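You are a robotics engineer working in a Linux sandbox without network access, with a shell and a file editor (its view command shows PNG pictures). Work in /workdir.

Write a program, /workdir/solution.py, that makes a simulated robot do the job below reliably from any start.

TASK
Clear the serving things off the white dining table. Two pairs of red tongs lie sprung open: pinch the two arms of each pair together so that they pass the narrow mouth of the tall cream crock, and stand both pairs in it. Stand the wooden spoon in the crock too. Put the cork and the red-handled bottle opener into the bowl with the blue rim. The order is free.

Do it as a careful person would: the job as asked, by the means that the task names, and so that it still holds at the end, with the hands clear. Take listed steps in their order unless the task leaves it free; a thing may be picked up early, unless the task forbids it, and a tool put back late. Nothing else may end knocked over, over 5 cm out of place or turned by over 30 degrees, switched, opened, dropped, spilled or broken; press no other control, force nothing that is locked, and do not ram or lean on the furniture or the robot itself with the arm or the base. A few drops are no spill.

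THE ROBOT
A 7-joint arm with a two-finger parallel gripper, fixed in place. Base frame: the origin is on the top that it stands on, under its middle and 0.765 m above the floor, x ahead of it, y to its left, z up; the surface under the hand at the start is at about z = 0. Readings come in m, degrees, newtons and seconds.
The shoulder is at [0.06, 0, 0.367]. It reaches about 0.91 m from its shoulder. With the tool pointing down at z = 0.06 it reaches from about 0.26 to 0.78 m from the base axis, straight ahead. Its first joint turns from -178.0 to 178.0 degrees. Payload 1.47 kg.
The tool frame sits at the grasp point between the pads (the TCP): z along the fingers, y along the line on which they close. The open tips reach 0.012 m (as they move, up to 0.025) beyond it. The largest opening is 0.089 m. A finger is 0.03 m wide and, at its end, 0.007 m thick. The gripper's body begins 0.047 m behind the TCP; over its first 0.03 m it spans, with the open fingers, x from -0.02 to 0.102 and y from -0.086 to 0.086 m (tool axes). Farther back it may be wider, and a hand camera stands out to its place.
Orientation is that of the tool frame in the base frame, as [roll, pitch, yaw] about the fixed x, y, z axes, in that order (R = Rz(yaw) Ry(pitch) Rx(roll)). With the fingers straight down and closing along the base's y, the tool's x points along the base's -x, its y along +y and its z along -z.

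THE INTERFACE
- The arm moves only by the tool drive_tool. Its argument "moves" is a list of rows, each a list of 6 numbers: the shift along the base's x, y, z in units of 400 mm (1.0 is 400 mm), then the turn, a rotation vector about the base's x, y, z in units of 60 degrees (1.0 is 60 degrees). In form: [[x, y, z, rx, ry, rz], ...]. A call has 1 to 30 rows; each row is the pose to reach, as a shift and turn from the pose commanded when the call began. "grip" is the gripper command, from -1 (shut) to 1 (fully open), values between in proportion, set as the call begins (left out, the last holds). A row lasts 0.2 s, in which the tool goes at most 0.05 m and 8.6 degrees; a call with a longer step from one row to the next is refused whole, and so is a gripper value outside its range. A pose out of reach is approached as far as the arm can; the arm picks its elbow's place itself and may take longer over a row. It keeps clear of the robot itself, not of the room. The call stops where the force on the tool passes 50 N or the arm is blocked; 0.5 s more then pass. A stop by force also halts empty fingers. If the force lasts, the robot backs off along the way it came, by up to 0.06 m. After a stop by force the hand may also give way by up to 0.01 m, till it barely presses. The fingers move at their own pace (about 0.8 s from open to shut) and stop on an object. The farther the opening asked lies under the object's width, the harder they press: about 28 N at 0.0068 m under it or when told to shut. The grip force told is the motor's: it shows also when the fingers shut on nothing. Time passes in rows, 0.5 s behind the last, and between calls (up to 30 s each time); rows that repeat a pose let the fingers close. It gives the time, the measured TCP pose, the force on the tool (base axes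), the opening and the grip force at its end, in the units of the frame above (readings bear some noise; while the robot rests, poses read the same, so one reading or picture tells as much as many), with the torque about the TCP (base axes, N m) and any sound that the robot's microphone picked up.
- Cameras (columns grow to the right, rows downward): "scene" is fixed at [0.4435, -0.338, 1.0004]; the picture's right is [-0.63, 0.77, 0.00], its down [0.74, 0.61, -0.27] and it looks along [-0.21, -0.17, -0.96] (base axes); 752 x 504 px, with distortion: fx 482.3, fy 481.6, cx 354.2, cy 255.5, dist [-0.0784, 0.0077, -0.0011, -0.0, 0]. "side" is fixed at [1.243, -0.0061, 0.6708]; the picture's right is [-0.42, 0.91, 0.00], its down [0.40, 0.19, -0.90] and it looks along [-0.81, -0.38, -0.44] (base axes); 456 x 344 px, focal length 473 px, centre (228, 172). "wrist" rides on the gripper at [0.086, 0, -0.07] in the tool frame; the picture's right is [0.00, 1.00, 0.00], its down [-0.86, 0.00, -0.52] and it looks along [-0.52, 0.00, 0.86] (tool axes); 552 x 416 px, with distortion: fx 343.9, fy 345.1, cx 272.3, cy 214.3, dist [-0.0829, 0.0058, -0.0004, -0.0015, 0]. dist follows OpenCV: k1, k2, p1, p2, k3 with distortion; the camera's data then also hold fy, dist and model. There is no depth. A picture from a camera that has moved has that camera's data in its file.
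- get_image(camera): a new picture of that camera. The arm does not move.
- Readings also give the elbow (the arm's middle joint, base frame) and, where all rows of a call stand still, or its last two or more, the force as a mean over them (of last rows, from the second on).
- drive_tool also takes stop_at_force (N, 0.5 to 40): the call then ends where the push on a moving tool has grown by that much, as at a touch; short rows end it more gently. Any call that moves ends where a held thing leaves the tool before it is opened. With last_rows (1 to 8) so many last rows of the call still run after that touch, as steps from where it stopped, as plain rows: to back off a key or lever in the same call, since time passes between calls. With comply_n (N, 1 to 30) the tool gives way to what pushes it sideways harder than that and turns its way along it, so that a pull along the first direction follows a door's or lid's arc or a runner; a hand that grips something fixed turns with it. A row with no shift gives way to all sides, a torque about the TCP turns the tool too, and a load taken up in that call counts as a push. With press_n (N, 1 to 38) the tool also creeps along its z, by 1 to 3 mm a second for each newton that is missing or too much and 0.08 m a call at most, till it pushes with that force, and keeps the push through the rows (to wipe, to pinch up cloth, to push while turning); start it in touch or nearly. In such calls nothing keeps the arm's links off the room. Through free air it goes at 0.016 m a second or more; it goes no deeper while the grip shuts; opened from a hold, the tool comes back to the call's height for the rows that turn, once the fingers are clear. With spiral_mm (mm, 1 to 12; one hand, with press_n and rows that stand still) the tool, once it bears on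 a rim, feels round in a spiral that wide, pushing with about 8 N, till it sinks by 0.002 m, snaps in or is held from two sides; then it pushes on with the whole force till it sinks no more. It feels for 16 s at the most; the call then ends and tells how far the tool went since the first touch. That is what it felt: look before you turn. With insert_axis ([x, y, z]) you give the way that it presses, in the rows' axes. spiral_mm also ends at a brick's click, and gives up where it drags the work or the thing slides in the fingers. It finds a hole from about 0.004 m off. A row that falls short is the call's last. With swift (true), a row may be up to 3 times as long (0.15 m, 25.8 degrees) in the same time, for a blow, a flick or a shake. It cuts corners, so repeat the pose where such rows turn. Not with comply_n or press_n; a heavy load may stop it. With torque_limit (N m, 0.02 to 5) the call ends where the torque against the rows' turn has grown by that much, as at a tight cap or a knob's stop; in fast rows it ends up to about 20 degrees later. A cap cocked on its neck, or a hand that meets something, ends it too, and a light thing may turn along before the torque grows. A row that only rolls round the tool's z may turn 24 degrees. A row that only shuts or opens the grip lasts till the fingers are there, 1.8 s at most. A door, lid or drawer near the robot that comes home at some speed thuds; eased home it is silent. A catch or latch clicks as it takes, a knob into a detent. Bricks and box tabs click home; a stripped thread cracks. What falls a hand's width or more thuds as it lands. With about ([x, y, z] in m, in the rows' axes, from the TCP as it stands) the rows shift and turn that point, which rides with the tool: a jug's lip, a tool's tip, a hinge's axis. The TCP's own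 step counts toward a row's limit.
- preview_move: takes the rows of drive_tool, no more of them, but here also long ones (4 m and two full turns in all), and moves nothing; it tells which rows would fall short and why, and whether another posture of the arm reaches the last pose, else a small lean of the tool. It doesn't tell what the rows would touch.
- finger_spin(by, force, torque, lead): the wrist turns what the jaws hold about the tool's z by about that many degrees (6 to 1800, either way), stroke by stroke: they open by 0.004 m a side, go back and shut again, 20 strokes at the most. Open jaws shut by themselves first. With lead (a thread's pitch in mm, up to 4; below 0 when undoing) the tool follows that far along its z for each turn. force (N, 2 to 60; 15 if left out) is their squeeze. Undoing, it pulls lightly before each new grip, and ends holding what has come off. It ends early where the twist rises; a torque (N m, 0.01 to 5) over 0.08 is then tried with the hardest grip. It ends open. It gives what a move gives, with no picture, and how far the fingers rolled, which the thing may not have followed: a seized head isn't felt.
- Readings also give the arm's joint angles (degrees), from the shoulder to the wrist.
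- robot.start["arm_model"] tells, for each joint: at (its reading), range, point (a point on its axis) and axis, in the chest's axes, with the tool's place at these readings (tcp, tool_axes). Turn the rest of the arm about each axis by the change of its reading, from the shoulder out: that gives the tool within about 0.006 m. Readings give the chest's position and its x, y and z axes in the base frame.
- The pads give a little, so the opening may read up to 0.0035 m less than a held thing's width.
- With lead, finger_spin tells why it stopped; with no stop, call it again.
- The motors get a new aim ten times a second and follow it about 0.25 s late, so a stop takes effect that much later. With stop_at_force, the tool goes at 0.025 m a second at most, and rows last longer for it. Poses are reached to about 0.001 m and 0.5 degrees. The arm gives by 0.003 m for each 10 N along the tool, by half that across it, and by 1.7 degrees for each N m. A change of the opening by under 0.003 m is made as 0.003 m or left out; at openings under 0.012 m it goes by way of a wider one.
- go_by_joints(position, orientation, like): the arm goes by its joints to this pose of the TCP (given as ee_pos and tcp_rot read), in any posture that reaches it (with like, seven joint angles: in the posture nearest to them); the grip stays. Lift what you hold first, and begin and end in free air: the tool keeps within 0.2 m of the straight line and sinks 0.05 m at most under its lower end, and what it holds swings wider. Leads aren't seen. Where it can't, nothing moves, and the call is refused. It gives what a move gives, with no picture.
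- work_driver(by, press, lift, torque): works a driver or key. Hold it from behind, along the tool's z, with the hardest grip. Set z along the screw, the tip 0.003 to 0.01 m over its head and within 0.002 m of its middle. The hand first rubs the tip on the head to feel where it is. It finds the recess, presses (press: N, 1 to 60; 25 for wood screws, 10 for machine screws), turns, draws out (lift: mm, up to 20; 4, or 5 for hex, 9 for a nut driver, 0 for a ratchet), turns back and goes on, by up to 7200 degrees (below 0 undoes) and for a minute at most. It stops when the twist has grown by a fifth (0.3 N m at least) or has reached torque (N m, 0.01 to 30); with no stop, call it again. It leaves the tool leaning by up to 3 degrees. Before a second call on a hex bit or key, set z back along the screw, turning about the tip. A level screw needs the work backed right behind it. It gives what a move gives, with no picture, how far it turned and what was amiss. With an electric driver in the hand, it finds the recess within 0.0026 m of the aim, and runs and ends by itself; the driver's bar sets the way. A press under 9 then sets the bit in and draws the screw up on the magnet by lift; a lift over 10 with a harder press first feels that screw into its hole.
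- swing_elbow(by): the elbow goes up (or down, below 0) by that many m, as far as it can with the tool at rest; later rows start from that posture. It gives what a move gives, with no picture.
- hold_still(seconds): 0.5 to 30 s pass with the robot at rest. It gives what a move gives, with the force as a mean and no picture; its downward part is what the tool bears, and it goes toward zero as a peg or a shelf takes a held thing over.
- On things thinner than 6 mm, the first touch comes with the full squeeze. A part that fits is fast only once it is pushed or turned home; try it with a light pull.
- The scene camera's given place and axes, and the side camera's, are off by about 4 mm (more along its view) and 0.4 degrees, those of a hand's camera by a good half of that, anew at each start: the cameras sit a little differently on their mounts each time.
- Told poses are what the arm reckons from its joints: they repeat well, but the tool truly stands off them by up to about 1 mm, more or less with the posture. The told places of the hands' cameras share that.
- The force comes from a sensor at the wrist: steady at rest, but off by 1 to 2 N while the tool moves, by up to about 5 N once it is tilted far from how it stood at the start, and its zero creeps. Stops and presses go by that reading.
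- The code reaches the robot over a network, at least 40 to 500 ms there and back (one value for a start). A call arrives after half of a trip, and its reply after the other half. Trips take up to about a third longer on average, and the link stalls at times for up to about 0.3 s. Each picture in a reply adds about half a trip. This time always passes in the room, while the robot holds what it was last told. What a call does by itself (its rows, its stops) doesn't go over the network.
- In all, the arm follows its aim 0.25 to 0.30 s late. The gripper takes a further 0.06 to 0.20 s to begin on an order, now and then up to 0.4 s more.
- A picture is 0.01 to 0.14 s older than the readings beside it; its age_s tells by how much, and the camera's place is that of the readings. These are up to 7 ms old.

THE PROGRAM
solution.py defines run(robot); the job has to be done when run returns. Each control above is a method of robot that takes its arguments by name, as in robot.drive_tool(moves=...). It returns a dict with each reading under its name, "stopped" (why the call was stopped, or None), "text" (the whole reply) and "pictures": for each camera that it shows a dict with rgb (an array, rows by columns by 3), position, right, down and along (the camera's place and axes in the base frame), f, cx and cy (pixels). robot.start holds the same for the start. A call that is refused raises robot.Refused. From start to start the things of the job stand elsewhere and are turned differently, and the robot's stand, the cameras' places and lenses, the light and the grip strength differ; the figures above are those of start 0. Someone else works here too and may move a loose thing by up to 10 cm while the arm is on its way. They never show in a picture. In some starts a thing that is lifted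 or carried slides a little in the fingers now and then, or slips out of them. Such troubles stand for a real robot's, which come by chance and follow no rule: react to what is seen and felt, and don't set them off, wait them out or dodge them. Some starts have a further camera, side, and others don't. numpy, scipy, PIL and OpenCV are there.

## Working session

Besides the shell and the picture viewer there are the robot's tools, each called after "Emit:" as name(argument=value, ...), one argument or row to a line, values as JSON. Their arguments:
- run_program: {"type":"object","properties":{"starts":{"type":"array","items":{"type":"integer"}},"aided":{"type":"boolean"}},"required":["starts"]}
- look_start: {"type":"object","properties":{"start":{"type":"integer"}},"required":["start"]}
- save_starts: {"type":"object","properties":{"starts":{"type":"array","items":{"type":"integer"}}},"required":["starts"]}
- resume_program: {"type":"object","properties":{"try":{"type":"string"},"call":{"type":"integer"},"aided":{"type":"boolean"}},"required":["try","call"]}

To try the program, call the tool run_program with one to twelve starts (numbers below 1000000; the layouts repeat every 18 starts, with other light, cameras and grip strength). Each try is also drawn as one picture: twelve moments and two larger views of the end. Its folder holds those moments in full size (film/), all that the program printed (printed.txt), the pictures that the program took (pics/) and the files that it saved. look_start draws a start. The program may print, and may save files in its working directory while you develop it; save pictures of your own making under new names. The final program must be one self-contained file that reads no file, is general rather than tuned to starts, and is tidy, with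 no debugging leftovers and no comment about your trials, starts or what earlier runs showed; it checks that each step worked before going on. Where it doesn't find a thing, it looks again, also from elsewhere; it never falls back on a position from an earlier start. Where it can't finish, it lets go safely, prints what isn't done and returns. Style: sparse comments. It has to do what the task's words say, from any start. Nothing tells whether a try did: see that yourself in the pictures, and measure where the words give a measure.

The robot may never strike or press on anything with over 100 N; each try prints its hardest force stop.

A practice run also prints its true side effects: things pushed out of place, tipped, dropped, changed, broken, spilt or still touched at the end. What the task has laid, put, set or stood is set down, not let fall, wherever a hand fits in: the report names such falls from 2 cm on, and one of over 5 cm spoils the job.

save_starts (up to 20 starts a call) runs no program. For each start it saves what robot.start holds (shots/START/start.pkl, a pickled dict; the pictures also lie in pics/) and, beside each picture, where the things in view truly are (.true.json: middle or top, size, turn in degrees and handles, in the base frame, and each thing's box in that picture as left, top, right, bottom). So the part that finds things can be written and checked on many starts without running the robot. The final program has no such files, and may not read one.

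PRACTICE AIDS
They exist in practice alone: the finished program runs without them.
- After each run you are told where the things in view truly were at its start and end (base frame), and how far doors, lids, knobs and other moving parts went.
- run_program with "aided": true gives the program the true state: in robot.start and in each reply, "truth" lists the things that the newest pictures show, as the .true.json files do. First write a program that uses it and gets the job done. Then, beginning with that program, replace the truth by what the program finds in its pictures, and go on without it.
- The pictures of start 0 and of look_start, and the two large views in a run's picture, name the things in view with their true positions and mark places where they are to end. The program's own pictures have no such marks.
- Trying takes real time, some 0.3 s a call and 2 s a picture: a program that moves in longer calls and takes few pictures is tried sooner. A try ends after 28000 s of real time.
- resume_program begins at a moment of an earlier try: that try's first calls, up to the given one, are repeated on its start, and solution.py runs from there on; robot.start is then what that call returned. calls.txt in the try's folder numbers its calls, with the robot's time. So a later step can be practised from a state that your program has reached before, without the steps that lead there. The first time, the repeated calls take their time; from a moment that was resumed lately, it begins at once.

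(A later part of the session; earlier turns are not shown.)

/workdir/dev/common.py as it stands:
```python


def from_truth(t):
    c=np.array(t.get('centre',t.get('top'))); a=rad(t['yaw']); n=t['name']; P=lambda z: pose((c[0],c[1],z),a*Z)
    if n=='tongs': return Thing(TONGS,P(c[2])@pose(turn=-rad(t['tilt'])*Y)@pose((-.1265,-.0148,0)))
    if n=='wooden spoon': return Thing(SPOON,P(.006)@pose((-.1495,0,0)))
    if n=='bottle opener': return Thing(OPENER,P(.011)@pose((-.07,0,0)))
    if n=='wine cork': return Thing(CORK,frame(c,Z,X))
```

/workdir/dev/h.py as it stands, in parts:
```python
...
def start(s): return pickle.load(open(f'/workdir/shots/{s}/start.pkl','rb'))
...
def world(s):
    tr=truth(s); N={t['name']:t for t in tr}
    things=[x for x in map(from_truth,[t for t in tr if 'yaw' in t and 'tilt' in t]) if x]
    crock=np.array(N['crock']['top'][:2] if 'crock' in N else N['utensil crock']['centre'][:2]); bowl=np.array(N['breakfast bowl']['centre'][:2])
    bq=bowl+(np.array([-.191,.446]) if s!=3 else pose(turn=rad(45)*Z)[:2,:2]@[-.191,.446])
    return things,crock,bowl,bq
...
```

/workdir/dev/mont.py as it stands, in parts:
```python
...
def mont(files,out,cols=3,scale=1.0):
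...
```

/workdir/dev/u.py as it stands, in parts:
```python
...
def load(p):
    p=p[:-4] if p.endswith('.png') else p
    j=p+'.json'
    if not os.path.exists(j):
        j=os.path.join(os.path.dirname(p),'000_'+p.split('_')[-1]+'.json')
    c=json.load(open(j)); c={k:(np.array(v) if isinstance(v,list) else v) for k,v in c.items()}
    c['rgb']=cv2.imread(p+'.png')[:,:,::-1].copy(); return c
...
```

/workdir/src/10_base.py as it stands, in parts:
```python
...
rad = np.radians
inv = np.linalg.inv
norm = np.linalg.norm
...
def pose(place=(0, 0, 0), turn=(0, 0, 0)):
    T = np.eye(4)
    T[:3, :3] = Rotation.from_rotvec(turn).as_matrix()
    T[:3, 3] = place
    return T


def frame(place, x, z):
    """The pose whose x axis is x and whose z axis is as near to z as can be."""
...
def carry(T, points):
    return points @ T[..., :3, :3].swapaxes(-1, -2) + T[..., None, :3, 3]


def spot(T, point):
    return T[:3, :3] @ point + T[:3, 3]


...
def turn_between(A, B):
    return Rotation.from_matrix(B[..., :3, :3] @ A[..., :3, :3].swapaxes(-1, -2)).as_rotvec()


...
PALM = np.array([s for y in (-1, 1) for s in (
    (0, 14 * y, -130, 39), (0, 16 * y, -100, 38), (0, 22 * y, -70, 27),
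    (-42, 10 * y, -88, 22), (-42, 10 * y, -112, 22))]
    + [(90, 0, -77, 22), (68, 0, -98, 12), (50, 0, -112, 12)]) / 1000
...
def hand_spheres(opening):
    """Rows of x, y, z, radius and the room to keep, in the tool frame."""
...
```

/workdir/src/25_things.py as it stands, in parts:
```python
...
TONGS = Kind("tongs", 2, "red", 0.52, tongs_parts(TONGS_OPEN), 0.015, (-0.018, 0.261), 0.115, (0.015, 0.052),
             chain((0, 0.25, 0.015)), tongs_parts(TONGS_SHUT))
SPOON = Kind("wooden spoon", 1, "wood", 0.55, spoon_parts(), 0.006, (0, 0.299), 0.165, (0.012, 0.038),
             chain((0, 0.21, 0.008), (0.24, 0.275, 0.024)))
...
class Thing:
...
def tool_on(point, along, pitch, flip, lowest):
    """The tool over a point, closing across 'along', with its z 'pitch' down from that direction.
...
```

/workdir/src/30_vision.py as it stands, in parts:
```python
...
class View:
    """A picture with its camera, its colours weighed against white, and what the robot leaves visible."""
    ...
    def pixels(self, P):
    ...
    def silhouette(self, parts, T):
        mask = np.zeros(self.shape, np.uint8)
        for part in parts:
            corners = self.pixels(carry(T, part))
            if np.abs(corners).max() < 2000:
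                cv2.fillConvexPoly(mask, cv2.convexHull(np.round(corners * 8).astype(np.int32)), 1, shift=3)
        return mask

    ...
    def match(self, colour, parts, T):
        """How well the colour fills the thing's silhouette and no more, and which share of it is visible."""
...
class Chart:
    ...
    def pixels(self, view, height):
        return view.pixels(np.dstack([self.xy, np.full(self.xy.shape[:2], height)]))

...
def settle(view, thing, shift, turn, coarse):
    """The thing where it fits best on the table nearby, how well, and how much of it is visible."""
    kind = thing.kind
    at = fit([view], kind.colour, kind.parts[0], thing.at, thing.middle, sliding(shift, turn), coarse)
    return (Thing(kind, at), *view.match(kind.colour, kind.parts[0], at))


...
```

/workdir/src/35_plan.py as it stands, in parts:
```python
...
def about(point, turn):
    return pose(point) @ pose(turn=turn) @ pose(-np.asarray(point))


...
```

```bash
cd /workdir; cat src/30_vision.py; cat /tmp/c.py
```

```text
# ---------------------------------------------------------------- pictures

def ramp(value, low, high):
    return np.clip((value - low) / (high - low), 0, 1).astype(np.float32)


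def blur(layer, sigma):
    return cv2.GaussianBlur(layer, (0, 0), sigma)


def disc(radius):
    return cv2.getStructuringElement(cv2.MORPH_ELLIPSE, (2 * int(radius) + 1,) * 2)


def sample(layer, pixels):
    rows = pixels.reshape(-1, pixels.shape[-2], 2)
    return cv2.remap(layer, rows, None, cv2.INTER_LINEAR).reshape(pixels.shape[:-1] + layer.shape[2:])


class View:
    """A picture with its camera, its colours weighed against white, and what the robot leaves visible."""

    def __init__(self, picture, centres, radii, on_hand):
        self.place = np.array(picture["position"])
        self.axes = np.array([picture[name] for name in ("right", "down", "along")])
        self.focal = np.array([picture["f"], picture.get("fy", picture["f"])])
        self.centre = np.array([picture["cx"], picture["cy"]])
        self.lens = picture.get("dist", np.zeros(5))
        rgb = np.asarray(picture["rgb"], np.float32)
        self.shape = rgb.shape[:2]
        pale = rgb[np.ptp(rgb, axis=2) <= max(0.25 * rgb.mean(), np.percentile(np.ptp(rgb, axis=2), 10))]
        white = np.median(pale[pale.sum(1) >= np.percentile(pale.sum(1), 60)], 0) + 1
        r, g, b = blur(rgb / white, 0.6).transpose(2, 0, 1)
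        self.light = (r + g + b) / 3
        warm, yellow = (r - g) / (r + g + 0.05), (g - b) / (g + b + 0.05)
        red = ramp(warm - 0.65 * np.maximum(yellow, 0), 0.05, 0.22)
        self.layers = {"red": red, "wood": ramp(np.minimum(yellow / 0.21, warm / 0.13), 0.35, 0.75) * (1 - red),
                       "leaf": ramp(np.minimum(-warm, yellow), 0.015, 0.05), "blue": (b - r) / (b + r + 0.1),
                       "tint": np.hypot(warm, yellow), "light": self.light, "shade": np.log(self.light + 0.05)}
        self.layers["plain"] = ramp(self.light, 0.25, 0.4) * ramp(-self.layers["tint"], -0.14, -0.09)
        self.layers["pale"] = ramp(-np.abs(warm), -0.14, -0.09)
        self.layers["grain"] = blur(np.abs(self.layers["shade"] - blur(self.layers["shade"], 2.5)), 1)
        hidden = self.balls(centres, radii + (0.004 if on_hand else 0.012)) > 0
        if on_hand:
            hidden &= (self.light < 0.5) & (red + self.layers["wood"] < 0.3)
        self.seen = (~hidden).astype(np.float32)
        self._slopes = {}

    def without(self, mask):
        view = copy.copy(self)
        view.seen = self.seen * (cv2.dilate(mask, disc(3)) == 0)
        return view

    def pixels(self, P):
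        x, y, z = np.moveaxis((P - self.place) @ self.axes.T, -1, 0)
        x, y = x / np.maximum(z, 1e-4), y / np.maximum(z, 1e-4)
        r = np.minimum(x * x + y * y, 2.5)
        k1, k2, p1, p2, k3 = self.lens
        gain = 1 + r * (k1 + r * (k2 + r * k3))
        lens = np.stack([x * (gain + 2 * p1 * y + 2 * p2 * x) + p2 * r,
                         y * (gain + 2 * p1 * y + 2 * p2 * x) + p1 * r], -1)
        return np.where(z[..., None] > 0.005, np.clip(lens * self.focal + self.centre, -9000, 9000), -9000).astype("f")

    def balls(self, centres, radii):
        mask = np.zeros(self.shape, np.uint8)
        for centre, radius in zip(centres, radii):
            if (centre - self.place) @ self.axes[2] > radius + 0.005:
                rim = carry(frame(centre, centre - self.place, self.axes[0]), circle(radius, 0, 14)[:, [2, 0, 1]])
                cv2.fillConvexPoly(mask, cv2.convexHull(np.round(self.pixels(rim)).astype(np.int32)), 1)
        return mask

    def silhouette(self, parts, T):
        mask = np.zeros(self.shape, np.uint8)
        for part in parts:
            corners = self.pixels(carry(T, part))
            if np.abs(corners).max() < 2000:
                cv2.fillConvexPoly(mask, cv2.convexHull(np.round(corners * 8).astype(np.int32)), 1, shift=3)
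        return mask

    def outline(self, parts, T):
        """Points of the thing that lie on its outline, and the outward normals there, as long as their share."""
        points, normals = [np.zeros((1, 3))], [np.zeros((1, 2))]
        for part in parts:
            corners = self.pixels(carry(T, part))
            hull = cv2.convexHull(corners, returnPoints=False).ravel()
            for i, j in zip(hull, np.roll(hull, -1)) if np.abs(corners).max() < 2000 else ():
                along = corners[j] - corners[i]
                count = int(norm(along) / 9) + 1
                points.append(np.linspace(part[i], part[j], 2 * count + 1)[1::2])
                normals.append(np.tile([along[1], -along[0]], (count, 1)) / count)
        points, normals = np.concatenate(points), np.concatenate(normals)
        beside = (self.pixels(carry(T, points)) + 2 * unit(normals + 1e-9)).astype("f")
        free = sample(self.silhouette(parts, T).astype("f"), beside) < 0.5
        free[0] = True
        return points[free], normals[free].astype("f")

    def slope(self, colour, sigma):
        if (colour, sigma) not in self._slopes:
            down, right = np.gradient(blur(self.layers[colour], sigma))
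            self._slopes[colour, sigma] = np.dstack([right, down]) * 2.5 * sigma
        return self._slopes[colour, sigma]

    def mean(self, layer, mask):
        return np.sum(self.layers[layer] * self.seen * mask) / (np.sum(self.seen * mask) + 3)

    def match(self, colour, parts, T):
        """How well the colour fills the thing's silhouette and no more, and which share of it is visible."""
        inside = self.silhouette(parts, T)
        band = cv2.dilate(inside, disc(6)) - cv2.dilate(inside, disc(2))
        within, around = self.mean(colour, inside), self.mean(colour, band)
        points = np.concatenate([np.linspace(part.min(0), part.max(0), 2 + int(np.ptp(part[:, 0]) / 0.01))
                                 for part in parts])
        return within - around, sample(self.seen, self.pixels(carry(T, points))).mean()


class Chart:
    """A square map of a level plane."""

    def __init__(self, middle, reach, cell):
        self.cell = cell
        steps = np.arange(-reach, reach + cell / 2, cell)
        self.xy = np.stack(np.meshgrid(steps, steps), -1) + middle

    def pixels(self, view, height):
        return view.pixels(np.dstack([self.xy, np.full(self.xy.shape[:2], height)]))

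    def peaks(self, score, count, apart):
        """The best places, with their rows and columns."""
        score = score.copy()
        for _ in range(count):
            index = np.unravel_index(score.argmax(), score.shape)
            yield self.xy[index], index
            score[norm(self.xy - self.xy[index], axis=-1) < apart] = -9


# ---------------------------------------------------------------- finding things

def nudges(T, pivot, moves, amounts):
    """T after small moves (rows of shift and turn) about the pivot, one result for each row of amounts."""
    twists = amounts @ moves
    M = np.tile(np.eye(4), (len(amounts), 1, 1))
    M[:, :3, :3] = Rotation.from_rotvec(twists[:, 3:]).as_matrix()
    M[:, :3, 3] = twists[:, :3] + pivot - M[:, :3, :3] @ pivot
    return M @ T


def fit(views, colour, parts, T, pivot, moves, coarse=6.0):
    """The pose near T whose outline lies best on the colour's edges; moves are the likely errors."""
    rng = np.random.default_rng(0)
    moves = np.array(moves)
    mean, spread = np.zeros(len(moves)), np.eye(len(moves))
    for sigma, count in ((coarse, 700), (coarse / 2, 250), (1.2, 160), (1.2, 120)):
        best = nudges(T, pivot, moves, mean[None])[0]
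        outlines = [view.outline(parts, best) for view in views]
        for _ in range(4):
            amounts = rng.multivariate_normal(mean, spread, count)
            poses = nudges(T, pivot, moves, amounts)
            score = -0.002 * (amounts ** 2).sum(1)
            for view, (points, normals) in zip(views, outlines):
                slopes = sample(view.slope(colour, sigma), view.pixels(carry(poses, points)))
                score -= (slopes * normals).sum((1, 2)) / (norm(normals, axis=1).sum() + 1)
            elite = amounts[np.argsort(-score)[:max(count // 12, 14)]]
            mean, spread = elite.mean(0), 1.6 * np.cov(elite.T) + 1e-5 * np.eye(len(moves))
    return nudges(T, pivot, moves, mean[None])[0]


def sliding(shift, turn):
    return [np.r_[shift * X, 0, 0, 0], np.r_[shift * Y, 0, 0, 0], np.r_[0, 0, 0, turn * Z]]


def settle(view, thing, shift, turn, coarse):
    """The thing where it fits best on the table nearby, how well, and how much of it is visible."""
    kind = thing.kind
    at = fit([view], kind.colour, kind.parts[0], thing.at, thing.middle, sliding(shift, turn), coarse)
    return (Thing(kind, at), *view.match(kind.colour, kind.parts[0], at))


def resting(kind):
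    """The ways in which the kind lies on the table with its middle over the origin."""
    flat = [pose(turn=a * Z) @ pose((-kind.balance, 0, kind.height)) for a in rad(np.arange(0, 360, 5))]
    return [frame(kind.tip * Z, Z, X)] + flat[:36:6] if kind is CORK else flat


def head_first(view, thing):
    """The opener, turned round if its steel head shows at the handle's other end."""
    both = [thing.at, thing.at @ pose(0.088 * X, np.pi * Z)]
    return Thing(OPENER, max(both, key=lambda T: view.mean("grain", view.silhouette(OPENER.parts[1][1:], T))))


def search(view, kind, chart, allowed):
    """The thing of this kind that shows best with its middle where the chart allows, or None."""
    layer = blur(sample(view.layers[kind.colour] * view.seen, chart.pixels(view, kind.height)), 0.8)
    half = int((max(kind.tip - kind.balance, kind.balance - kind.back) + 0.03) / chart.cell)
    poses, scores = resting(kind), []
    for T in poses:
        inside = np.zeros((2 * half + 1,) * 2, np.uint8)
        for part in kind.parts[0]:
            corners = np.round((carry(T, part)[:, :2] / chart.cell + half) * 8).astype(np.int32)
            cv2.fillConvexPoly(inside, cv2.convexHull(corners), 1, shift=3)
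        band = cv2.dilate(inside, disc(0.024 / chart.cell)) - cv2.dilate(inside, disc(0.01 / chart.cell))
        scores.append(cv2.filter2D(layer, -1, np.float32(inside / inside.sum() - 1.5 * band / band.sum())))
    scores = np.array(scores)
    score = np.where(allowed, scores.max(0), -1)
    best, found = kind.sure, None
    for xy, index in chart.peaks(score, 4, 0.03):
        own = scores[(slice(None), *index)]
        for k in ([0, 1 + own[1:].argmax()] if kind is CORK else [own.argmax()]) if score[index] > 0.15 else ():
            guess = Thing(kind, pose((*xy, 0)) @ poses[k])
            guess = head_first(view, guess) if kind is OPENER else guess
            thing, quality, visible = settle(view, guess, 0.006, rad(15 if kind is CORK else 3), 3.0)
            around = cv2.dilate(view.silhouette(kind.parts[0], thing.at), disc(9))
            plain = view.without(view.silhouette(kind.parts[0] + kind.parts[1], thing.at)).mean("plain", around)
            quality = quality * min(visible / 0.7, 1) * min(plain / 0.75, 1) - 0.06 * (kind is CORK and k > 0)
            if quality > best:
                best, found = quality, thing
    return found


# Layer, height, a radius that is higher in it than a second one, by how much at best, and the cue's weight.
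CROCK_CUES = (("shade", CROCK_RIM, 0.0405, 0.033, 0.25, 0.65), ("shade", CROCK_RIM, 0.0415, 0.0455, 0.08, 0.35))
BOWL_CUES = (("blue", BOWL_RIM, BOWL_RADIUS, 0.0595, 0.04, 0.6), ("blue", BOWL_RIM, BOWL_RADIUS, 0.0715, 0.04, 0.4))


def find_ring(view, cues, middle, reach, table):
    """The middle of a vessel's rim within reach, how well it fits, and how much of the rim is visible."""
    rays = circle(1, 0, 48)[:, :2]
    for cell in (max(reach / 250, 0.0015), 0.0005):
        edge = int(0.075 / cell) + 1
        chart = Chart(middle, reach + edge * cell, cell)
        pixels = chart.pixels(view, cues[0][1])
        size = len(pixels) - 2 * edge

        def on_ring(layer, radius):
            return [layer[edge + j:edge + j + size, edge + i:edge + i + size]
                    for i, j in np.round(rays * radius / cell).astype(int)]

        seen = sample(view.seen, pixels) > 0.99
        pale = sample(view.layers["pale"], pixels)
        layer = blur(sample(view.layers[cues[0][0]], pixels), 0.6)
        score, visible = np.zeros((2, size, size), np.float32)
        for _, _, high, low, full, weight in cues:
            rings = [on_ring(m, r) for m in (layer, seen, pale) for r in (high, low)]
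            for a, b, a_seen, b_seen, a_pale, b_pale in zip(*rings):
                score += weight * np.tanh((a - b) / full) * (a_seen & b_seen) * a_pale * b_pale
                visible += weight * (a_seen & b_seen)
        places = chart.xy[edge:-edge, edge:-edge]
        ranking = np.where(depth_in(table, places) > 0, score / np.maximum(visible, 34), -1)
        row, column = np.unravel_index(ranking.argmax(), score.shape)
        middle, reach = places[row, column], 0.005
    return middle, score[row, column] / max(visible[row, column], 20), visible[row, column] / len(rays)


def find_bouquet(view, chart):
    """The middle of the leaves and how much of them is visible."""
    pixels = chart.pixels(view, 0.31)
    seen = sample(view.seen, pixels)
    crown = disc(0.09 / chart.cell).astype("f")
    score = cv2.filter2D(seen * (sample(view.layers["leaf"], pixels) - 0.25), -1, crown / crown.sum())
    xy, index = next(chart.peaks(score, 1, 0))
    return xy, seen[norm(chart.xy - xy, axis=-1) < 0.1].mean() * (score[index] > 0.05)


def find_table(view, chart):
    """The outline of the table's visible part."""
    white = sample((view.light > 0.7) * (view.layers["tint"] < 0.07) * view.seen, chart.pixels(view, 0)) > 0.5
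    white = cv2.morphologyEx(white.astype(np.uint8), cv2.MORPH_OPEN, disc(0.015 / chart.cell))
    count, labels, stats, _ = cv2.connectedComponentsWithStats(cv2.dilate(white, disc(0.03 / chart.cell)))
    if count < 2:
        raise Trouble("the table is not in view")
    top = chart.xy[(labels == 1 + stats[1:, cv2.CC_STAT_AREA].argmax()) & (white > 0)]

    def edge(angle):
        """The longest straight end of the white in this direction, and how far out it lies."""
        out = top[::3] @ heading(angle)[:2]
        counts, steps = np.histogram(out, np.arange(np.median(out), out.max() + 0.03, 0.004))
        drops = (counts[:-3] - 3 * counts[3:]) * 3 * chart.cell ** 2 / 0.004
        return drops.max(), steps[drops.argmax() + 3]

    sides = np.arange(4) * np.pi / 2
    turn = max(rad(np.arange(0, 90, 1.0)), key=lambda a: sum(edge(a + side)[0] for side in sides))
    for angle, (length, out) in [(turn + side, edge(turn + side)) for side in sides]:
        if length > 0.15:
            top = top[top @ heading(angle)[:2] < out]
    return cv2.convexHull(top.astype("f"))[:, 0]


def find_clutter(view, chart, table):
    """Points on what lies on the table and is not known."""
    odd = sample((1 - view.layers["plain"]) * view.seen, chart.pixels(view, 0.012)) > 0.35
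    odd = np.uint8(odd & (depth_in(table, chart.xy) > 0.012))
    odd = cv2.morphologyEx(cv2.morphologyEx(odd, cv2.MORPH_CLOSE, disc(0.009 / chart.cell)),
                           cv2.MORPH_OPEN, disc(0.012 / chart.cell))
    xy = chart.xy[::2, ::2][cv2.dilate(odd, disc(1))[::2, ::2] > 0]
    return np.c_[xy, np.full(len(xy), 0.024)]


def depth_in(outline, xy):
    """How far points lie inside a convex outline."""
    sides = unit(np.roll(outline, -1, 0) - outline)
    inward = np.c_[-sides[:, 1], sides[:, 0]]
    return (xy @ inward.T - (outline * inward).sum(1)).min(-1)
exec(open('/workdir/dev/h.py').read())
chart=Chart(np.array([.2,-.45]),.75,.003); ims=[]
for s in STARTS:
    t0=time.time(); st=start(s); th,cr,bo,bq=world(s); v=mkview(st,'scene')
    tab=find_table(v,chart); allowed=depth_in(tab,chart.xy)>-.03
    q=find_bouquet(v,chart)
    v=v.without(v.balls(np.array([(*q[0],z) for z in(.04,.11,.18,.32)]),(.045,.045,.045,.11))|v.silhouette([np.array(list(itertools.product(*STAND.T)))],np.eye(4)))
    c=find_ring(v,CROCK_CUES,np.array([.2,-.45]),.6,tab); b=find_ring(v,BOWL_CUES,np.array([.2,-.45]),.6,tab); 
    v2=v.without(v.silhouette([CROCK+[*c[0],0],BOWL+[*b[0],0]],np.eye(4)))
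    o=f'{s:2d} crock {norm(c[0]-cr)*1e3:.0f} {c[1]:.2f} bowl {norm(b[0]-bo)*1e3:.0f} {b[1]:.2f}'
    v3=v.without(v.balls(np.array([(*c[0],.2),(*b[0],.065)]),(.06,.07)))
    o+=' (%.2f %.2f)'%(find_ring(v3,CROCK_CUES,np.array([.2,-.45]),.6,tab)[1],find_ring(v3,BOWL_CUES,np.array([.2,-.45]),.6,tab)[1])
    im=st['pictures']['scene']['rgb'][...,::-1].copy()
    cv2.polylines(im,[v.pixels(np.c_[tab,0*tab[:,0]]).astype(int)],True,(0,255,0),2)
    for k in (TONGS,SPOON,OPENER,CORK):
        o+=' | '+k.name[:3]
        for _ in range(k.count+1):
            t=search(v2,k,chart,allowed)
            if not t: break
            x=min([x for x in th if x.kind is k],key=lambda x:norm(t.middle-x.middle))
            o+=f' {norm(t.middle-x.middle)*1e3:.0f}/{np.degrees(np.arccos(min(1,t.at[:3,0]@x.at[:3,0]))):.0f}:{v2.match(k.colour,k.parts[0],t.at)[0]:.2f}'
            v2=v2.without(v2.silhouette(k.parts[0]+k.parts[1],t.at))
    im[v2.seen<.5]//=2; cv2.circle(im,v.pixels(np.r_[find_ring(v3,CROCK_CUES,np.array([.2,-.45]),.6,tab)[0],.2][None])[0].astype(int),25,(0,255,255),2)
    for p in v.pixels(find_clutter(v2,chart,tab)).astype(int): cv2.circle(im,p,1,(255,0,255),-1)
    print(o,round(time.time()-t0,1)); ims.append(im)
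mont(ims[:16],'v/a.jpg',4,.6)
```

View /workdir/start0/pics/000_scene.png

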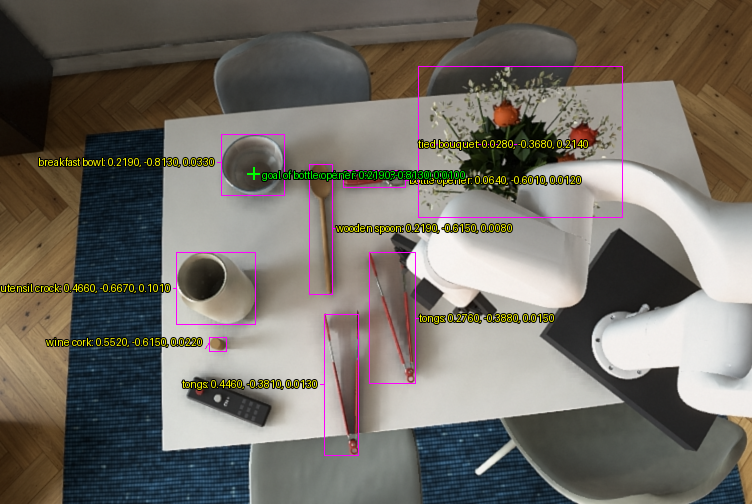

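```bash
cd /workdir; ls runs; ls runs/009_start4 runs/009_start4/pics; cat runs/009_start4/pics/$(ls runs/009_start4/pics | grep wrist.json | sed -n 2p); head -50 runs/009_start4/calls.txt | cut -c1-200; cat dev/u.py dev/mont.py
```

```text
002_start13
003_start11
003_start15
003_start2
004_start13
005_start13
006_start13
006_start4
007_start13
007_start4
008_start13
008_start4
009_start13
009_start4
runs/009_start4:
calls.txt
film
film.png
pics
printed.txt
solution.py

runs/009_start4/pics:
000_scene.json
000_scene.png
000_side.json
000_side.png
000_wrist.json
000_wrist.png
006_wrist.json
006_wrist.png
010_wrist.json
010_wrist.png
016_wrist.json
016_wrist.png
017_side.json
017_side.png
023_wrist.json
023_wrist.png
028_wrist.json
028_wrist.png
029_side.json
029_side.png
034_wrist.json
034_wrist.png
039_wrist.json
039_wrist.png
043_wrist.json
043_wrist.png
049_wrist.json
049_wrist.png
050_side.json
050_side.png
056_wrist.json
056_wrist.png
061_wrist.json
061_wrist.png
062_side.json
062_side.png
067_wrist.json
067_wrist.png
072_wrist.json
072_wrist.png
076_wrist.json
076_wrist.png
082_wrist.json
082_wrist.png
083_side.json
083_side.png
089_wrist.json
089_wrist.png
093_wrist.json
093_wrist.png
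094_side.json
094_side.png
099_wrist.json
099_wrist.png
100_scene.json
100_scene.png
{"position": [0.3313, -0.4312, 0.1248], "right": [0.7077, -0.7065, -0.0003], "down": [-0.3803, -0.3813, 0.8427], "along": [-0.5955, -0.5963, -0.5385], "f": 343.9, "cx": 272.3, "cy": 214.3, "fy": 345.1, "dist": [-0.0829, 0.0058, -0.0004, -0.0015, 0], "model": "radial", "age_s": 0.022}1 2.1 s drive_tool
2 3.9 s go_by_joints
3 6.3 s go_by_joints
4 8.7 s go_by_joints
5 8.9 s get_image
6 13.7 s drive_tool
7 15.4 s drive_tool
8 15.6 s get_image
9 18.0 s drive_tool
10 20.2 s go_by_joints
11 22.2 s go_by_joints
12 24.2 s go_by_joints
13 24.4 s get_image
14 24.6 s get_image
15 29.1 s drive_tool
16 35.4 s drive_tool
17 38.6 s drive_tool
18 38.7 s get_image
19 41.0 s drive_tool
20 42.7 s drive_tool
21 45.0 s drive_tool
22 45.2 s get_image
23 45.4 s get_image
24 47.3 s go_by_joints
25 49.1 s go_by_joints
26 51.2 s drive_tool
27 51.4 s get_image
28 53.4 s drive_tool
29 55.0 s go_by_joints
30 56.9 s go_by_joints
31 57.1 s get_image
32 60.9 s drive_tool
33 62.8 s drive_tool
34 63.0 s get_image
35 65.4 s drive_tool
36 67.7 s go_by_joints
37 69.7 s go_by_joints
38 70.8 s go_by_joints
39 71.0 s get_image
40 71.3 s get_image
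41 75.5 s drive_tool
42 82.1 s drive_tool
43 85.0 s drive_tool
44 85.2 s get_image
45 87.5 s drive_tool
46 89.2 s drive_tool
47 91.6 s drive_tool
48 91.8 s get_image
49 92.0 s get_image
50 93.8 s go_by_joints
import json, cv2, numpy as np, pickle, glob, os
from mont import mont
np.set_printoptions(precision=4,suppress=True,linewidth=170)
def load(p):
    p=p[:-4] if p.endswith('.png') else p
    j=p+'.json'
    if not os.path.exists(j):
        j=os.path.join(os.path.dirname(p),'000_'+p.split('_')[-1]+'.json')
    c=json.load(open(j)); c={k:(np.array(v) if isinstance(v,list) else v) for k,v in c.items()}
    c['rgb']=cv2.imread(p+'.png')[:,:,::-1].copy(); return c
def proj(c,P):
    d=np.asarray(P,float)-c['position']; z=d@c['along']; x=d@c['right']/z; y=d@c['down']/z
    k=c.get('dist',np.zeros(5)); r=x*x+y*y; g=1+k[0]*r+k[1]*r*r
    xd=x*g+2*k[2]*x*y+k[3]*(r+2*x*x); yd=y*g+k[2]*(r+2*y*y)+2*k[3]*x*y
    return np.stack([c['f']*xd+c['cx'],c.get('fy',c['f'])*yd+c['cy']],-1)
def rect(c,o,u,v,ur,vr,res=.0005,grid=.01):
    a=np.arange(*ur,res); b=np.arange(*vr,res)
    P=np.array(o)+a[None,:,None]*np.array(u)+b[:,None,None]*np.array(v)
    m=proj(c,P).astype(np.float32); im=cv2.remap(c['rgb'],m[...,0],m[...,1],cv2.INTER_CUBIC)[:,:,::-1].copy()
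    if grid:
        o2=im.copy()
        for t in np.arange(np.ceil(ur[0]/grid),ur[1]/grid):
            x=int(round((t*grid-ur[0])/res)); cv2.line(o2,(x,0),(x,9999),(255,0,0) if t%5 else (0,160,0),1)
            if t%5==0: cv2.putText(im,f'{t*grid*1000:.0f}',(x+2,12),0,.45,(0,0,0),1);cv2.putText(o2,f'{t*grid*1000:.0f}',(x+2,12),0,.45,(0,0,0),1)
        for t in np.arange(np.ceil(vr[0]/grid),vr[1]/grid):
            y=int(round((t*grid-vr[0])/res)); cv2.line(o2,(0,y),(9999,y),(255,0,0) if t%5 else (0,160,0),1)
            if t%5==0: cv2.putText(im,f'{t*grid*1000:.0f}',(2,y-2),0,.45,(0,0,0),1);cv2.putText(o2,f'{t*grid*1000:.0f}',(2,y-2),0,.45,(0,0,0),1)
        im=cv2.addWeighted(im,.7,o2,.3,0)
    return im
import sys, cv2, numpy as np, os
def mont(files,out,cols=3,scale=1.0):
    ims=[]
    for f in files:
        im=cv2.imread(f) if isinstance(f,str) else f.copy()
        if scale!=1: im=cv2.resize(im,None,fx=scale,fy=scale,interpolation=cv2.INTER_AREA if scale<1 else cv2.INTER_CUBIC)
        if isinstance(f,str): cv2.putText(im,os.path.basename(f)[:-4],(4,16),0,.5,(255,0,255),1)
        ims.append(im)
    h=max(i.shape[0] for i in ims); w=max(i.shape[1] for i in ims)
    ims=[cv2.copyMakeBorder(i,0,h-i.shape[0],0,w-i.shape[1],0) for i in ims]
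    while len(ims)%cols: ims.append(ims[0]*0)
    cv2.imwrite(out,np.vstack([np.hstack(ims[k:k+cols]) for k in range(0,len(ims),cols)]),[1,90])
if __name__=='__main__':
    mont(sys.argv[4:],sys.argv[1],int(sys.argv[2]),float(sys.argv[3]))
```

```bash
cd /workdir; python3 dev/mont.py v/a.jpg 4 0.72 $(ls runs/009_start4/pics/*_wrist.png | tail -n +2 | head -16)
```

```text
(no output)
```

View /workdir/v/a.jpg

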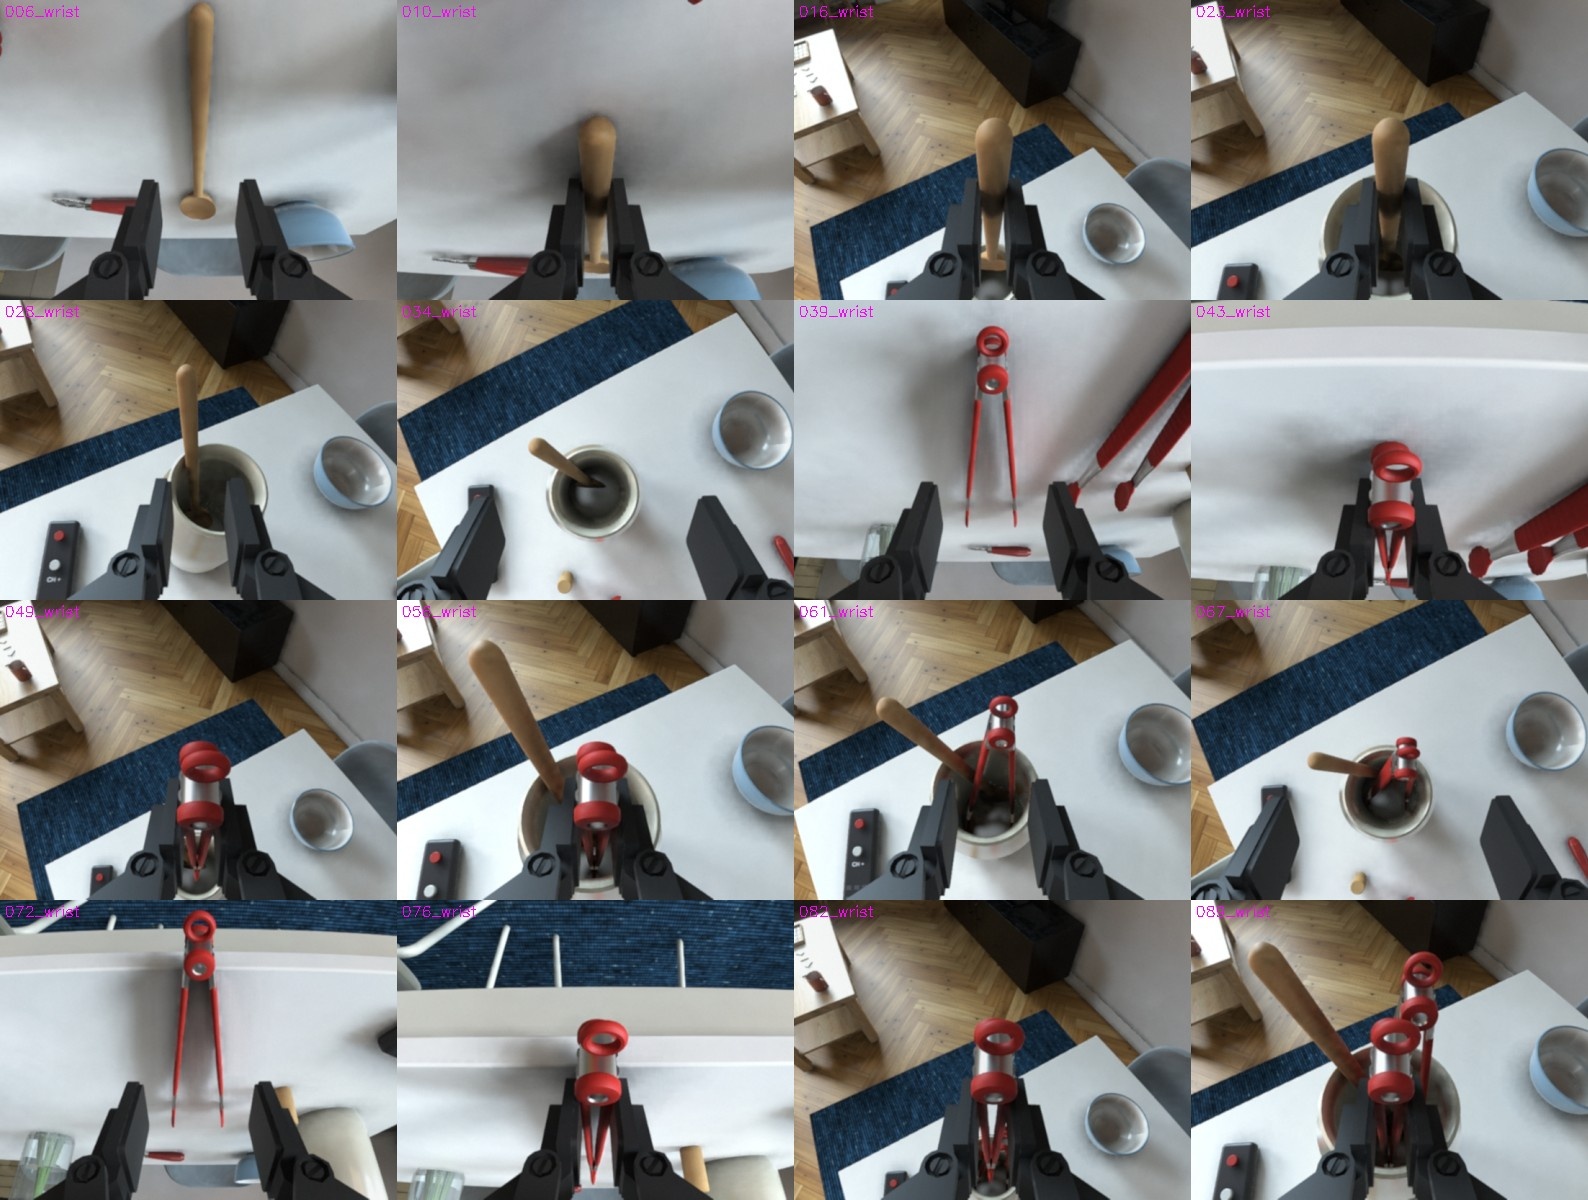

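```bash
cd /workdir; cat runs/009_start4/printed.txt; cat runs/009_start13/printed.txt; ls runs/009_start13/pics/*wrist.png | xargs -n1 basename | tr '\n' ' '
cat > /tmp/w.py <<'E'
exec(open('/workdir/dev/h.py').read())
st=start(4); p=st['pictures']['wrist']
tool=pose(st['ee_pos'],Rotation.from_euler('xyz',st['tcp_rot'],degrees=True).as_rotvec())
def cam(p):
    C=np.eye(4); C[:3]=np.c_[p['right'],p['down'],p['along'],p['position']]; return C
MOUNT=inv(tool)@cam(p); print(MOUNT); print(st.keys()); print(p.keys())
E
python3 /tmp/w.py
```

```text
wooden spoon [-61.  33.  -3. 115. -47.  32. -67.] 64.00000000000003
   in hand [0.15  0.001 0.001] -0.610685815776136 [-72.   9.  13. 105. -87.  14.  91.]
   near 35.4 w 0.0123 F [0.7 2.4 0.4] 
   floor 38.6 w 0.0123 F [1.1 1.6 1.3] stopped in row 13
   z err 0.00031638686431928464
   lean 41.0 w 0.0123 F [ 0.8  1.4 -0.3] 
   open 42.7 w 0.0264 F [0.6 1.6 0.1] 
tongs [-35.  15.   7. 142. -44.  40. -34.] 64.00000000000003
   in hand [ 0.127 -0.002 -0.001] 0.7805106678319134 [-61.  13.   0. 101. -61.  14.  67.]
   near 82.1 w 0.0153 F [ 0.7  1.4 -1.1] 
   floor 85.0 w 0.0153 F [0.4 1.6 1.2] stopped in row 11
   z err 0.002512827397542494
   lean 87.5 w 0.0153 F [ 0.5  1.4 -1.1] 
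   open 89.2 w 0.0363 F [-0.1  1.3  0.8] 
tongs [-31.  32.   8. 114. -38.  51. -41.] 64.00000000000003
   in hand [ 0.127 -0.002 -0.002] 1.3118586779665833 [-67.  11.   7. 104. -77.  14.  83.]
   near 130.2 w 0.0153 F [ 0.8  1.4 -0.7] 
   floor 133.3 w 0.0153 F [1.1 1.7 0.5] stopped in row 12
   z err 0.0018149862851788434
   lean 134.9 w 0.0153 F [ 0.   2.5 -0.9] 
   open 136.6 w 0.036 F [0.8 1.5 0.1] 
wooden spoon [-47.  34. -17. 116. -35.  28. -75.] 64.00000000000003
   in hand [0.522 0.3   0.115] -13.67889344922143 [ -6.  28. -60. 104.  -0.  -2.  27.]
   in hand [0.523 0.298 0.116] -13.735416822472605 [ -4.  39. -65. 109.  11. -23.  26.]
   near 40.8 w 0.0 F [-0.2  0.3 -0.1] 
   floor 44.8 w 0.0 F [-0.2  0.2 -0.2] 
   z err -0.0073581371744610435
   lean 47.7 w 0.0 F [-0.1  0.2 -0.2] 
   open 49.7 w 0.0259 F [-0.3  0.1 -0.1] 
tongs [-16.  15. -11. 143. -38.  37. -38.] 64.00000000000003
   in hand [ 0.127 -0.003 -0.009] 5.196783123474981 [-19.  27. -47.  96.  -2.   6.  24.]
   in hand [ 0.128 -0.002 -0.   ] 0.2887553921399393 [-21.  27. -45.  92.   4.  15.  18.]
   near 96.7 w 0.0155 F [-0.2 -0.4 -1.2] 
   floor 99.8 w 0.0151 F [-0.3 -0.6  0.7] stopped in row 11
   z err 0.003150158095756972
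   lean 102.8 w 0.0155 F [-0.3 -0.3 -1.2] 
   open 104.8 w 0.0356 F [-0.2 -0.4  0. ] 
tongs [-24.  32.   0. 114. -33.  49. -44.] 64.00000000000003
   in hand [ 0.127 -0.003 -0.003] 1.663367165560318 [-13.  28. -53. 101.  -0.  -0.  25.]
   in hand [ 0.126 -0.003 -0.001] 0.6294175897408288 [-14.  27. -51. 100.   0.   3.  24.]
   near 146.1 w 0.0151 F [-0.4 -0.3 -0.9] 
   floor 149.2 w 0.0151 F [-0.4 -0.7  0.2] stopped in row 12
   z err 0.0018983419403864055
   lean 151.4 w 0.0151 F [-0.4 -0.1 -1.4] 
   open 153.3 w 0.036 F [-0.5 -0.1  0.1] 
000_wrist.png 006_wrist.png 010_wrist.png 017_wrist.png 020_wrist.png 027_wrist.png 032_wrist.png 040_wrist.png 045_wrist.png 049_wrist.png 054_wrist.png 058_wrist.png 065_wrist.png 070_wrist.png 075_wrist.png 079_wrist.png 083_wrist.png 089_wrist.png 092_wrist.png 099_wrist.png 103_wrist.png 108_wrist.png [[-0.0003 -0.8569 -0.5153  0.0852]
 [ 1.     -0.0007  0.0005  0.0012]
 [-0.0007 -0.5153  0.8569 -0.0697]
 [ 0.      0.      0.      1.    ]]
dict_keys(['stopped', 'text', 'time', 'ee_pos', 'tcp_rot', 'force', 'ft_torque', 'grip_width', 'finger_force', 'joint angles', 'elbow', 'chest position', 'chest axes', 'pictures', 'arm_model'])
dict_keys(['position', 'right', 'down', 'along', 'f', 'cx', 'cy', 'fy', 'dist', 'model', 'age_s', 'rgb'])
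```

```bash
cd /workdir; cat >> dev/h.py <<'E'
def camT(p):
    C=np.eye(4); C[:3]=np.c_[p['right'],p['down'],p['along'],p['position']]; return C
def mount(s):
    st=start(s%18); tool=pose(st['ee_pos'],Rotation.from_euler('xyz',st['tcp_rot'],degrees=True).as_rotvec()); return inv(tool)@camT(st['pictures']['wrist'])
def wview(f,s,opening):
    p=load(f); tool=camT(p)@inv(mount(s)); u,_,vt=np.linalg.svd(tool[:3,:3]); tool[:3,:3]=u@vt; h=hand_spheres(opening)[len(PALM):]
    return View(p,carry(tool,h[:,:3]),h[:,3],True),tool,p['rgb'][...,::-1].copy()
def draw(im,v,parts,T,col=(0,255,0)):
    c,_=cv2.findContours(v.silhouette(parts,T),cv2.RETR_LIST,cv2.CHAIN_APPROX_NONE); cv2.drawContours(im,c,-1,col,1)
E
cat > /tmp/w.py <<'E'
exec(open('/workdir/dev/h.py').read())
ims=[]; rng=np.random.default_rng(0)
for run,s,L in (('009',4,[(6,SPOON),(39,TONGS),(72,TONGS)]),('009',13,[(6,SPOON),(45,TONGS),(79,TONGS)])):
  th,cr,bo,bq=world(s)
  for n,k in L:
    v,tool,im=wview(f'runs/{run}_start{s}/pics/{n:03d}_wrist.png',s,k.span)
    t=min([t for t in th if t.kind is k],key=lambda t:norm(t.at[:2,3]-tool[:2,3]))
    for i in range(3):
        g=Thing(k,pose(np.r_[rng.normal(0,.008,2),0])@about(t.middle,rng.normal(0,.04)*Z)@t.at); g.at[2,:3]=(0,0,1); g.at=frame((*g.at[:2,3],k.height),g.at[:3,0]*(1,1,0),Z)
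        t0=time.time(); f,q,vis=settle(v,g,.01,rad(4),10.)
        e=inv(t.at)@f.at; print(s,n,k.name,(e[:3,3]*1e3).round(1),np.degrees(turn_between(t.at,f.at)).round(1),round(q,2),round(vis,2),round(time.time()-t0,2))
    draw(im,v,k.parts[0],t.at,(255,0,0)); draw(im,v,k.parts[0],f.at); im[v.seen<.5]=im[v.seen<.5]//2+(60,0,60); ims.append(im)
mont(ims,'v/a.jpg',3,1)
E
python3 /tmp/w.py
```

```text
4 6 wooden spoon [-2.9  1.4  0. ] [ 0.  0. -0.] 0.85 0.97 0.04
4 6 wooden spoon [-2.9  1.4  0. ] [ 0.  0. -0.] 0.85 0.97 0.03
4 6 wooden spoon [-2.9  1.4  0. ] [ 0.  0. -0.] 0.85 0.97 0.03
4 39 tongs [-7.4  0.8  0. ] [0. 0. 0.] 0.73 1.0 0.05
4 39 tongs [-7.4  0.9  0. ] [ 0.  0. -0.] 0.73 1.0 0.05
4 39 tongs [-7.4  0.9  0. ] [ 0.   0.  -0.1] 0.73 1.0 0.05
4 72 tongs [-11.5   1.2   6.8] [ 1.4 -1.4  0.1] 0.77 1.0 0.05
4 72 tongs [-11.5   1.2   6.8] [ 1.4 -1.4  0.1] 0.77 1.0 0.05
4 72 tongs [-11.3   1.2   6.8] [ 1.4 -1.4  0.1] 0.78 1.0 0.05
13 6 wooden spoon [1.4 0.7 0. ] [ 0.  0. -0.] 0.88 1.0 0.03
13 6 wooden spoon [1.4 0.7 0. ] [ 0.  0. -0.] 0.88 1.0 0.03
13 6 wooden spoon [1.4 0.6 0. ] [ 0.  0. -0.] 0.88 1.0 0.03
13 45 tongs [-2.8  0.4  0. ] [0.  0.  0.1] 0.72 1.0 0.05
13 45 tongs [-2.7  0.5  0. ] [ 0.  0. -0.] 0.72 1.0 0.05
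13 45 tongs [-2.7  0.5  0. ] [ 0.  0. -0.] 0.72 1.0 0.05
13 79 tongs [-6.4  1.   6.6] [ 1.4 -1.4  0.2] 0.77 1.0 0.06
13 79 tongs [-6.5  1.2  6.6] [ 1.4 -1.4  0. ] 0.77 1.0 0.05
13 79 tongs [-6.4  1.   6.6] [ 1.4 -1.4  0.1] 0.77 1.0 0.05
```

View /workdir/v/a.jpg

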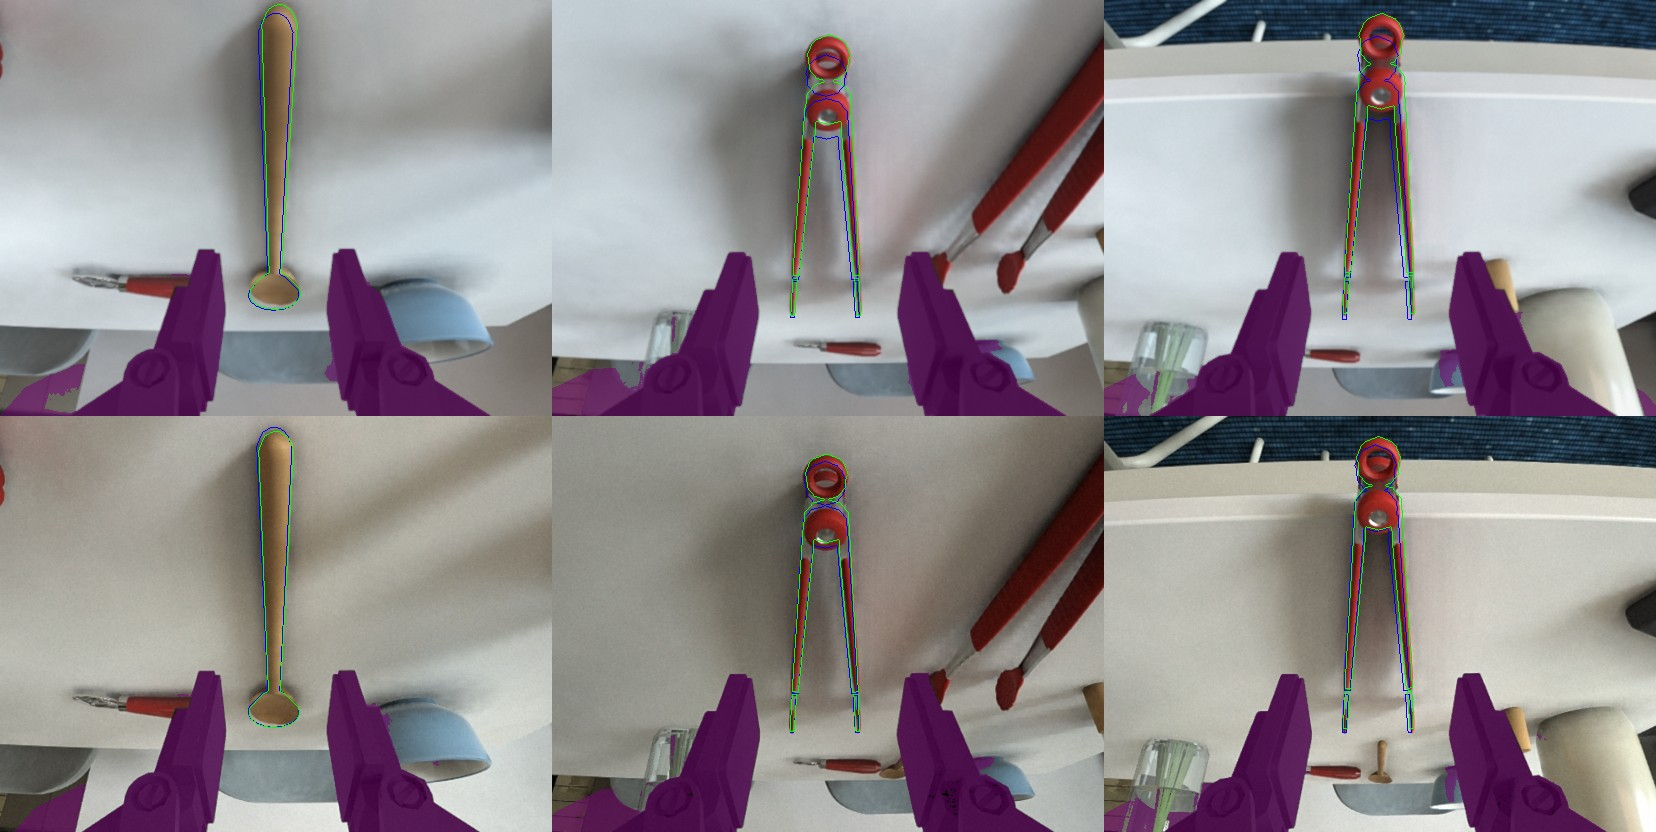

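```bash
cd /workdir; cat > /tmp/w.py <<'E'
exec(open('/workdir/dev/h.py').read())
ims=[]; rng=np.random.default_rng(0)
def drawz(im,v,parts,T,z,o,col=(0,255,0)):
    for part in parts:
        c=(v.pixels(carry(T,part))-o+.5)*z-.5; cv2.polylines(im,[cv2.convexHull(np.round(c).astype(np.int32))],True,col,1)
for run,s,L in (('009',4,[(10,SPOON,0),(16,SPOON,0),(43,TONGS,0),(49,TONGS,0),(82,TONGS,0)]),('009',13,[(49,TONGS,0),(54,TONGS,0),(58,TONGS,0),(89,TONGS,0),(92,TONGS,0)])):
  for n,k,_ in L:
    v,tool,im=wview(f'runs/{run}_start{s}/pics/{n:03d}_wrist.png',s,k.held_width)
    st=.03 if k is TONGS else .05
    T0=pose(k.height*Z); grip=inv(tool_on(spot(T0,st*X),X,rad(64),-1,.001))@T0
    at=tool@grip; a,b,c=at[:3,:3].T; piv=spot(at,st*X)
    moves=[np.r_[.008*a,0,0,0],np.r_[.003*b,0,0,0],np.r_[.004*c,0,0,0],np.r_[0,0,0,rad(5)*b],np.r_[0,0,0,rad(1)*c],np.r_[0,0,0,rad(3)*a]]
    t0=time.time(); f=fit([v],k.colour,k.held_parts[0],at,piv,moves,8.)
    e=inv(at)@f; print(s,n,k.name,(spot(e,st*X)*1e3-st*1e3*X).round(1),np.degrees(turn_between(np.eye(4),e)).round(1),'mid',(spot(e,.1265*X)*1e3).round(1),np.round(v.match(k.colour,k.held_parts[0],f),2),round(time.time()-t0,2))
    o=np.array([215,140]); z=2.6; im=cv2.resize(im[140:416,215:345],None,fx=z,fy=z,interpolation=cv2.INTER_CUBIC); drawz(im,v,k.held_parts[0],f,z,o); ims.append(im)
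mont(ims,'v/a.jpg',5,1)
E
python3 /tmp/w.py
```

```text
4 10 wooden spoon [ 2.1  2.8 -2.4] [3.3 0.6 0.1] mid [128.6   3.   -3.1] [0.91 0.87] 0.03
4 16 wooden spoon [11.   2.6 -3.9] [3.3 0.9 0. ] mid [137.5   2.7  -5.1] [0.56 0.88] 0.03
4 43 tongs [-2.5  2.8 -1.6] [-1.   1.1 -0.1] mid [124.    2.7  -3.5] [0.4  0.95] 0.05
4 49 tongs [ 0.8  2.1 -3. ] [1.2 0.8 0. ] mid [127.3   2.2  -4.3] [0.47 0.94] 0.04
4 82 tongs [12.9  3.5  0.4] [-8.6  7.6  1.3] mid [138.5   4.8 -12.4] [0.35 0.9 ] 0.04
13 49 tongs [ 3.4  0.5 -3.1] [-1.  -0.3  0.1] mid [129.9   0.8  -2.5] [0.41 0.98] 0.05
13 54 tongs [ 0.5  0.3 -1.8] [-1.3  4.8 -0.1] mid [126.6   0.1 -10. ] [0.43 0.95] 0.04
13 58 tongs [ 0.8  0.1 -2. ] [-0.3  4.6  0.1] mid [127.    0.2  -9.8] [0.45 0.92] 0.04
13 89 tongs [16.7  1.  -0.3] [-8.6  7.5  1.1] mid [142.4   2.  -12.9] [0.27 0.88] 0.04
13 92 tongs [13.4  0.5  3.1] [-1.   5.  -0.2] mid [139.5   0.   -5.3] [0.38 0.91] 0.04
```

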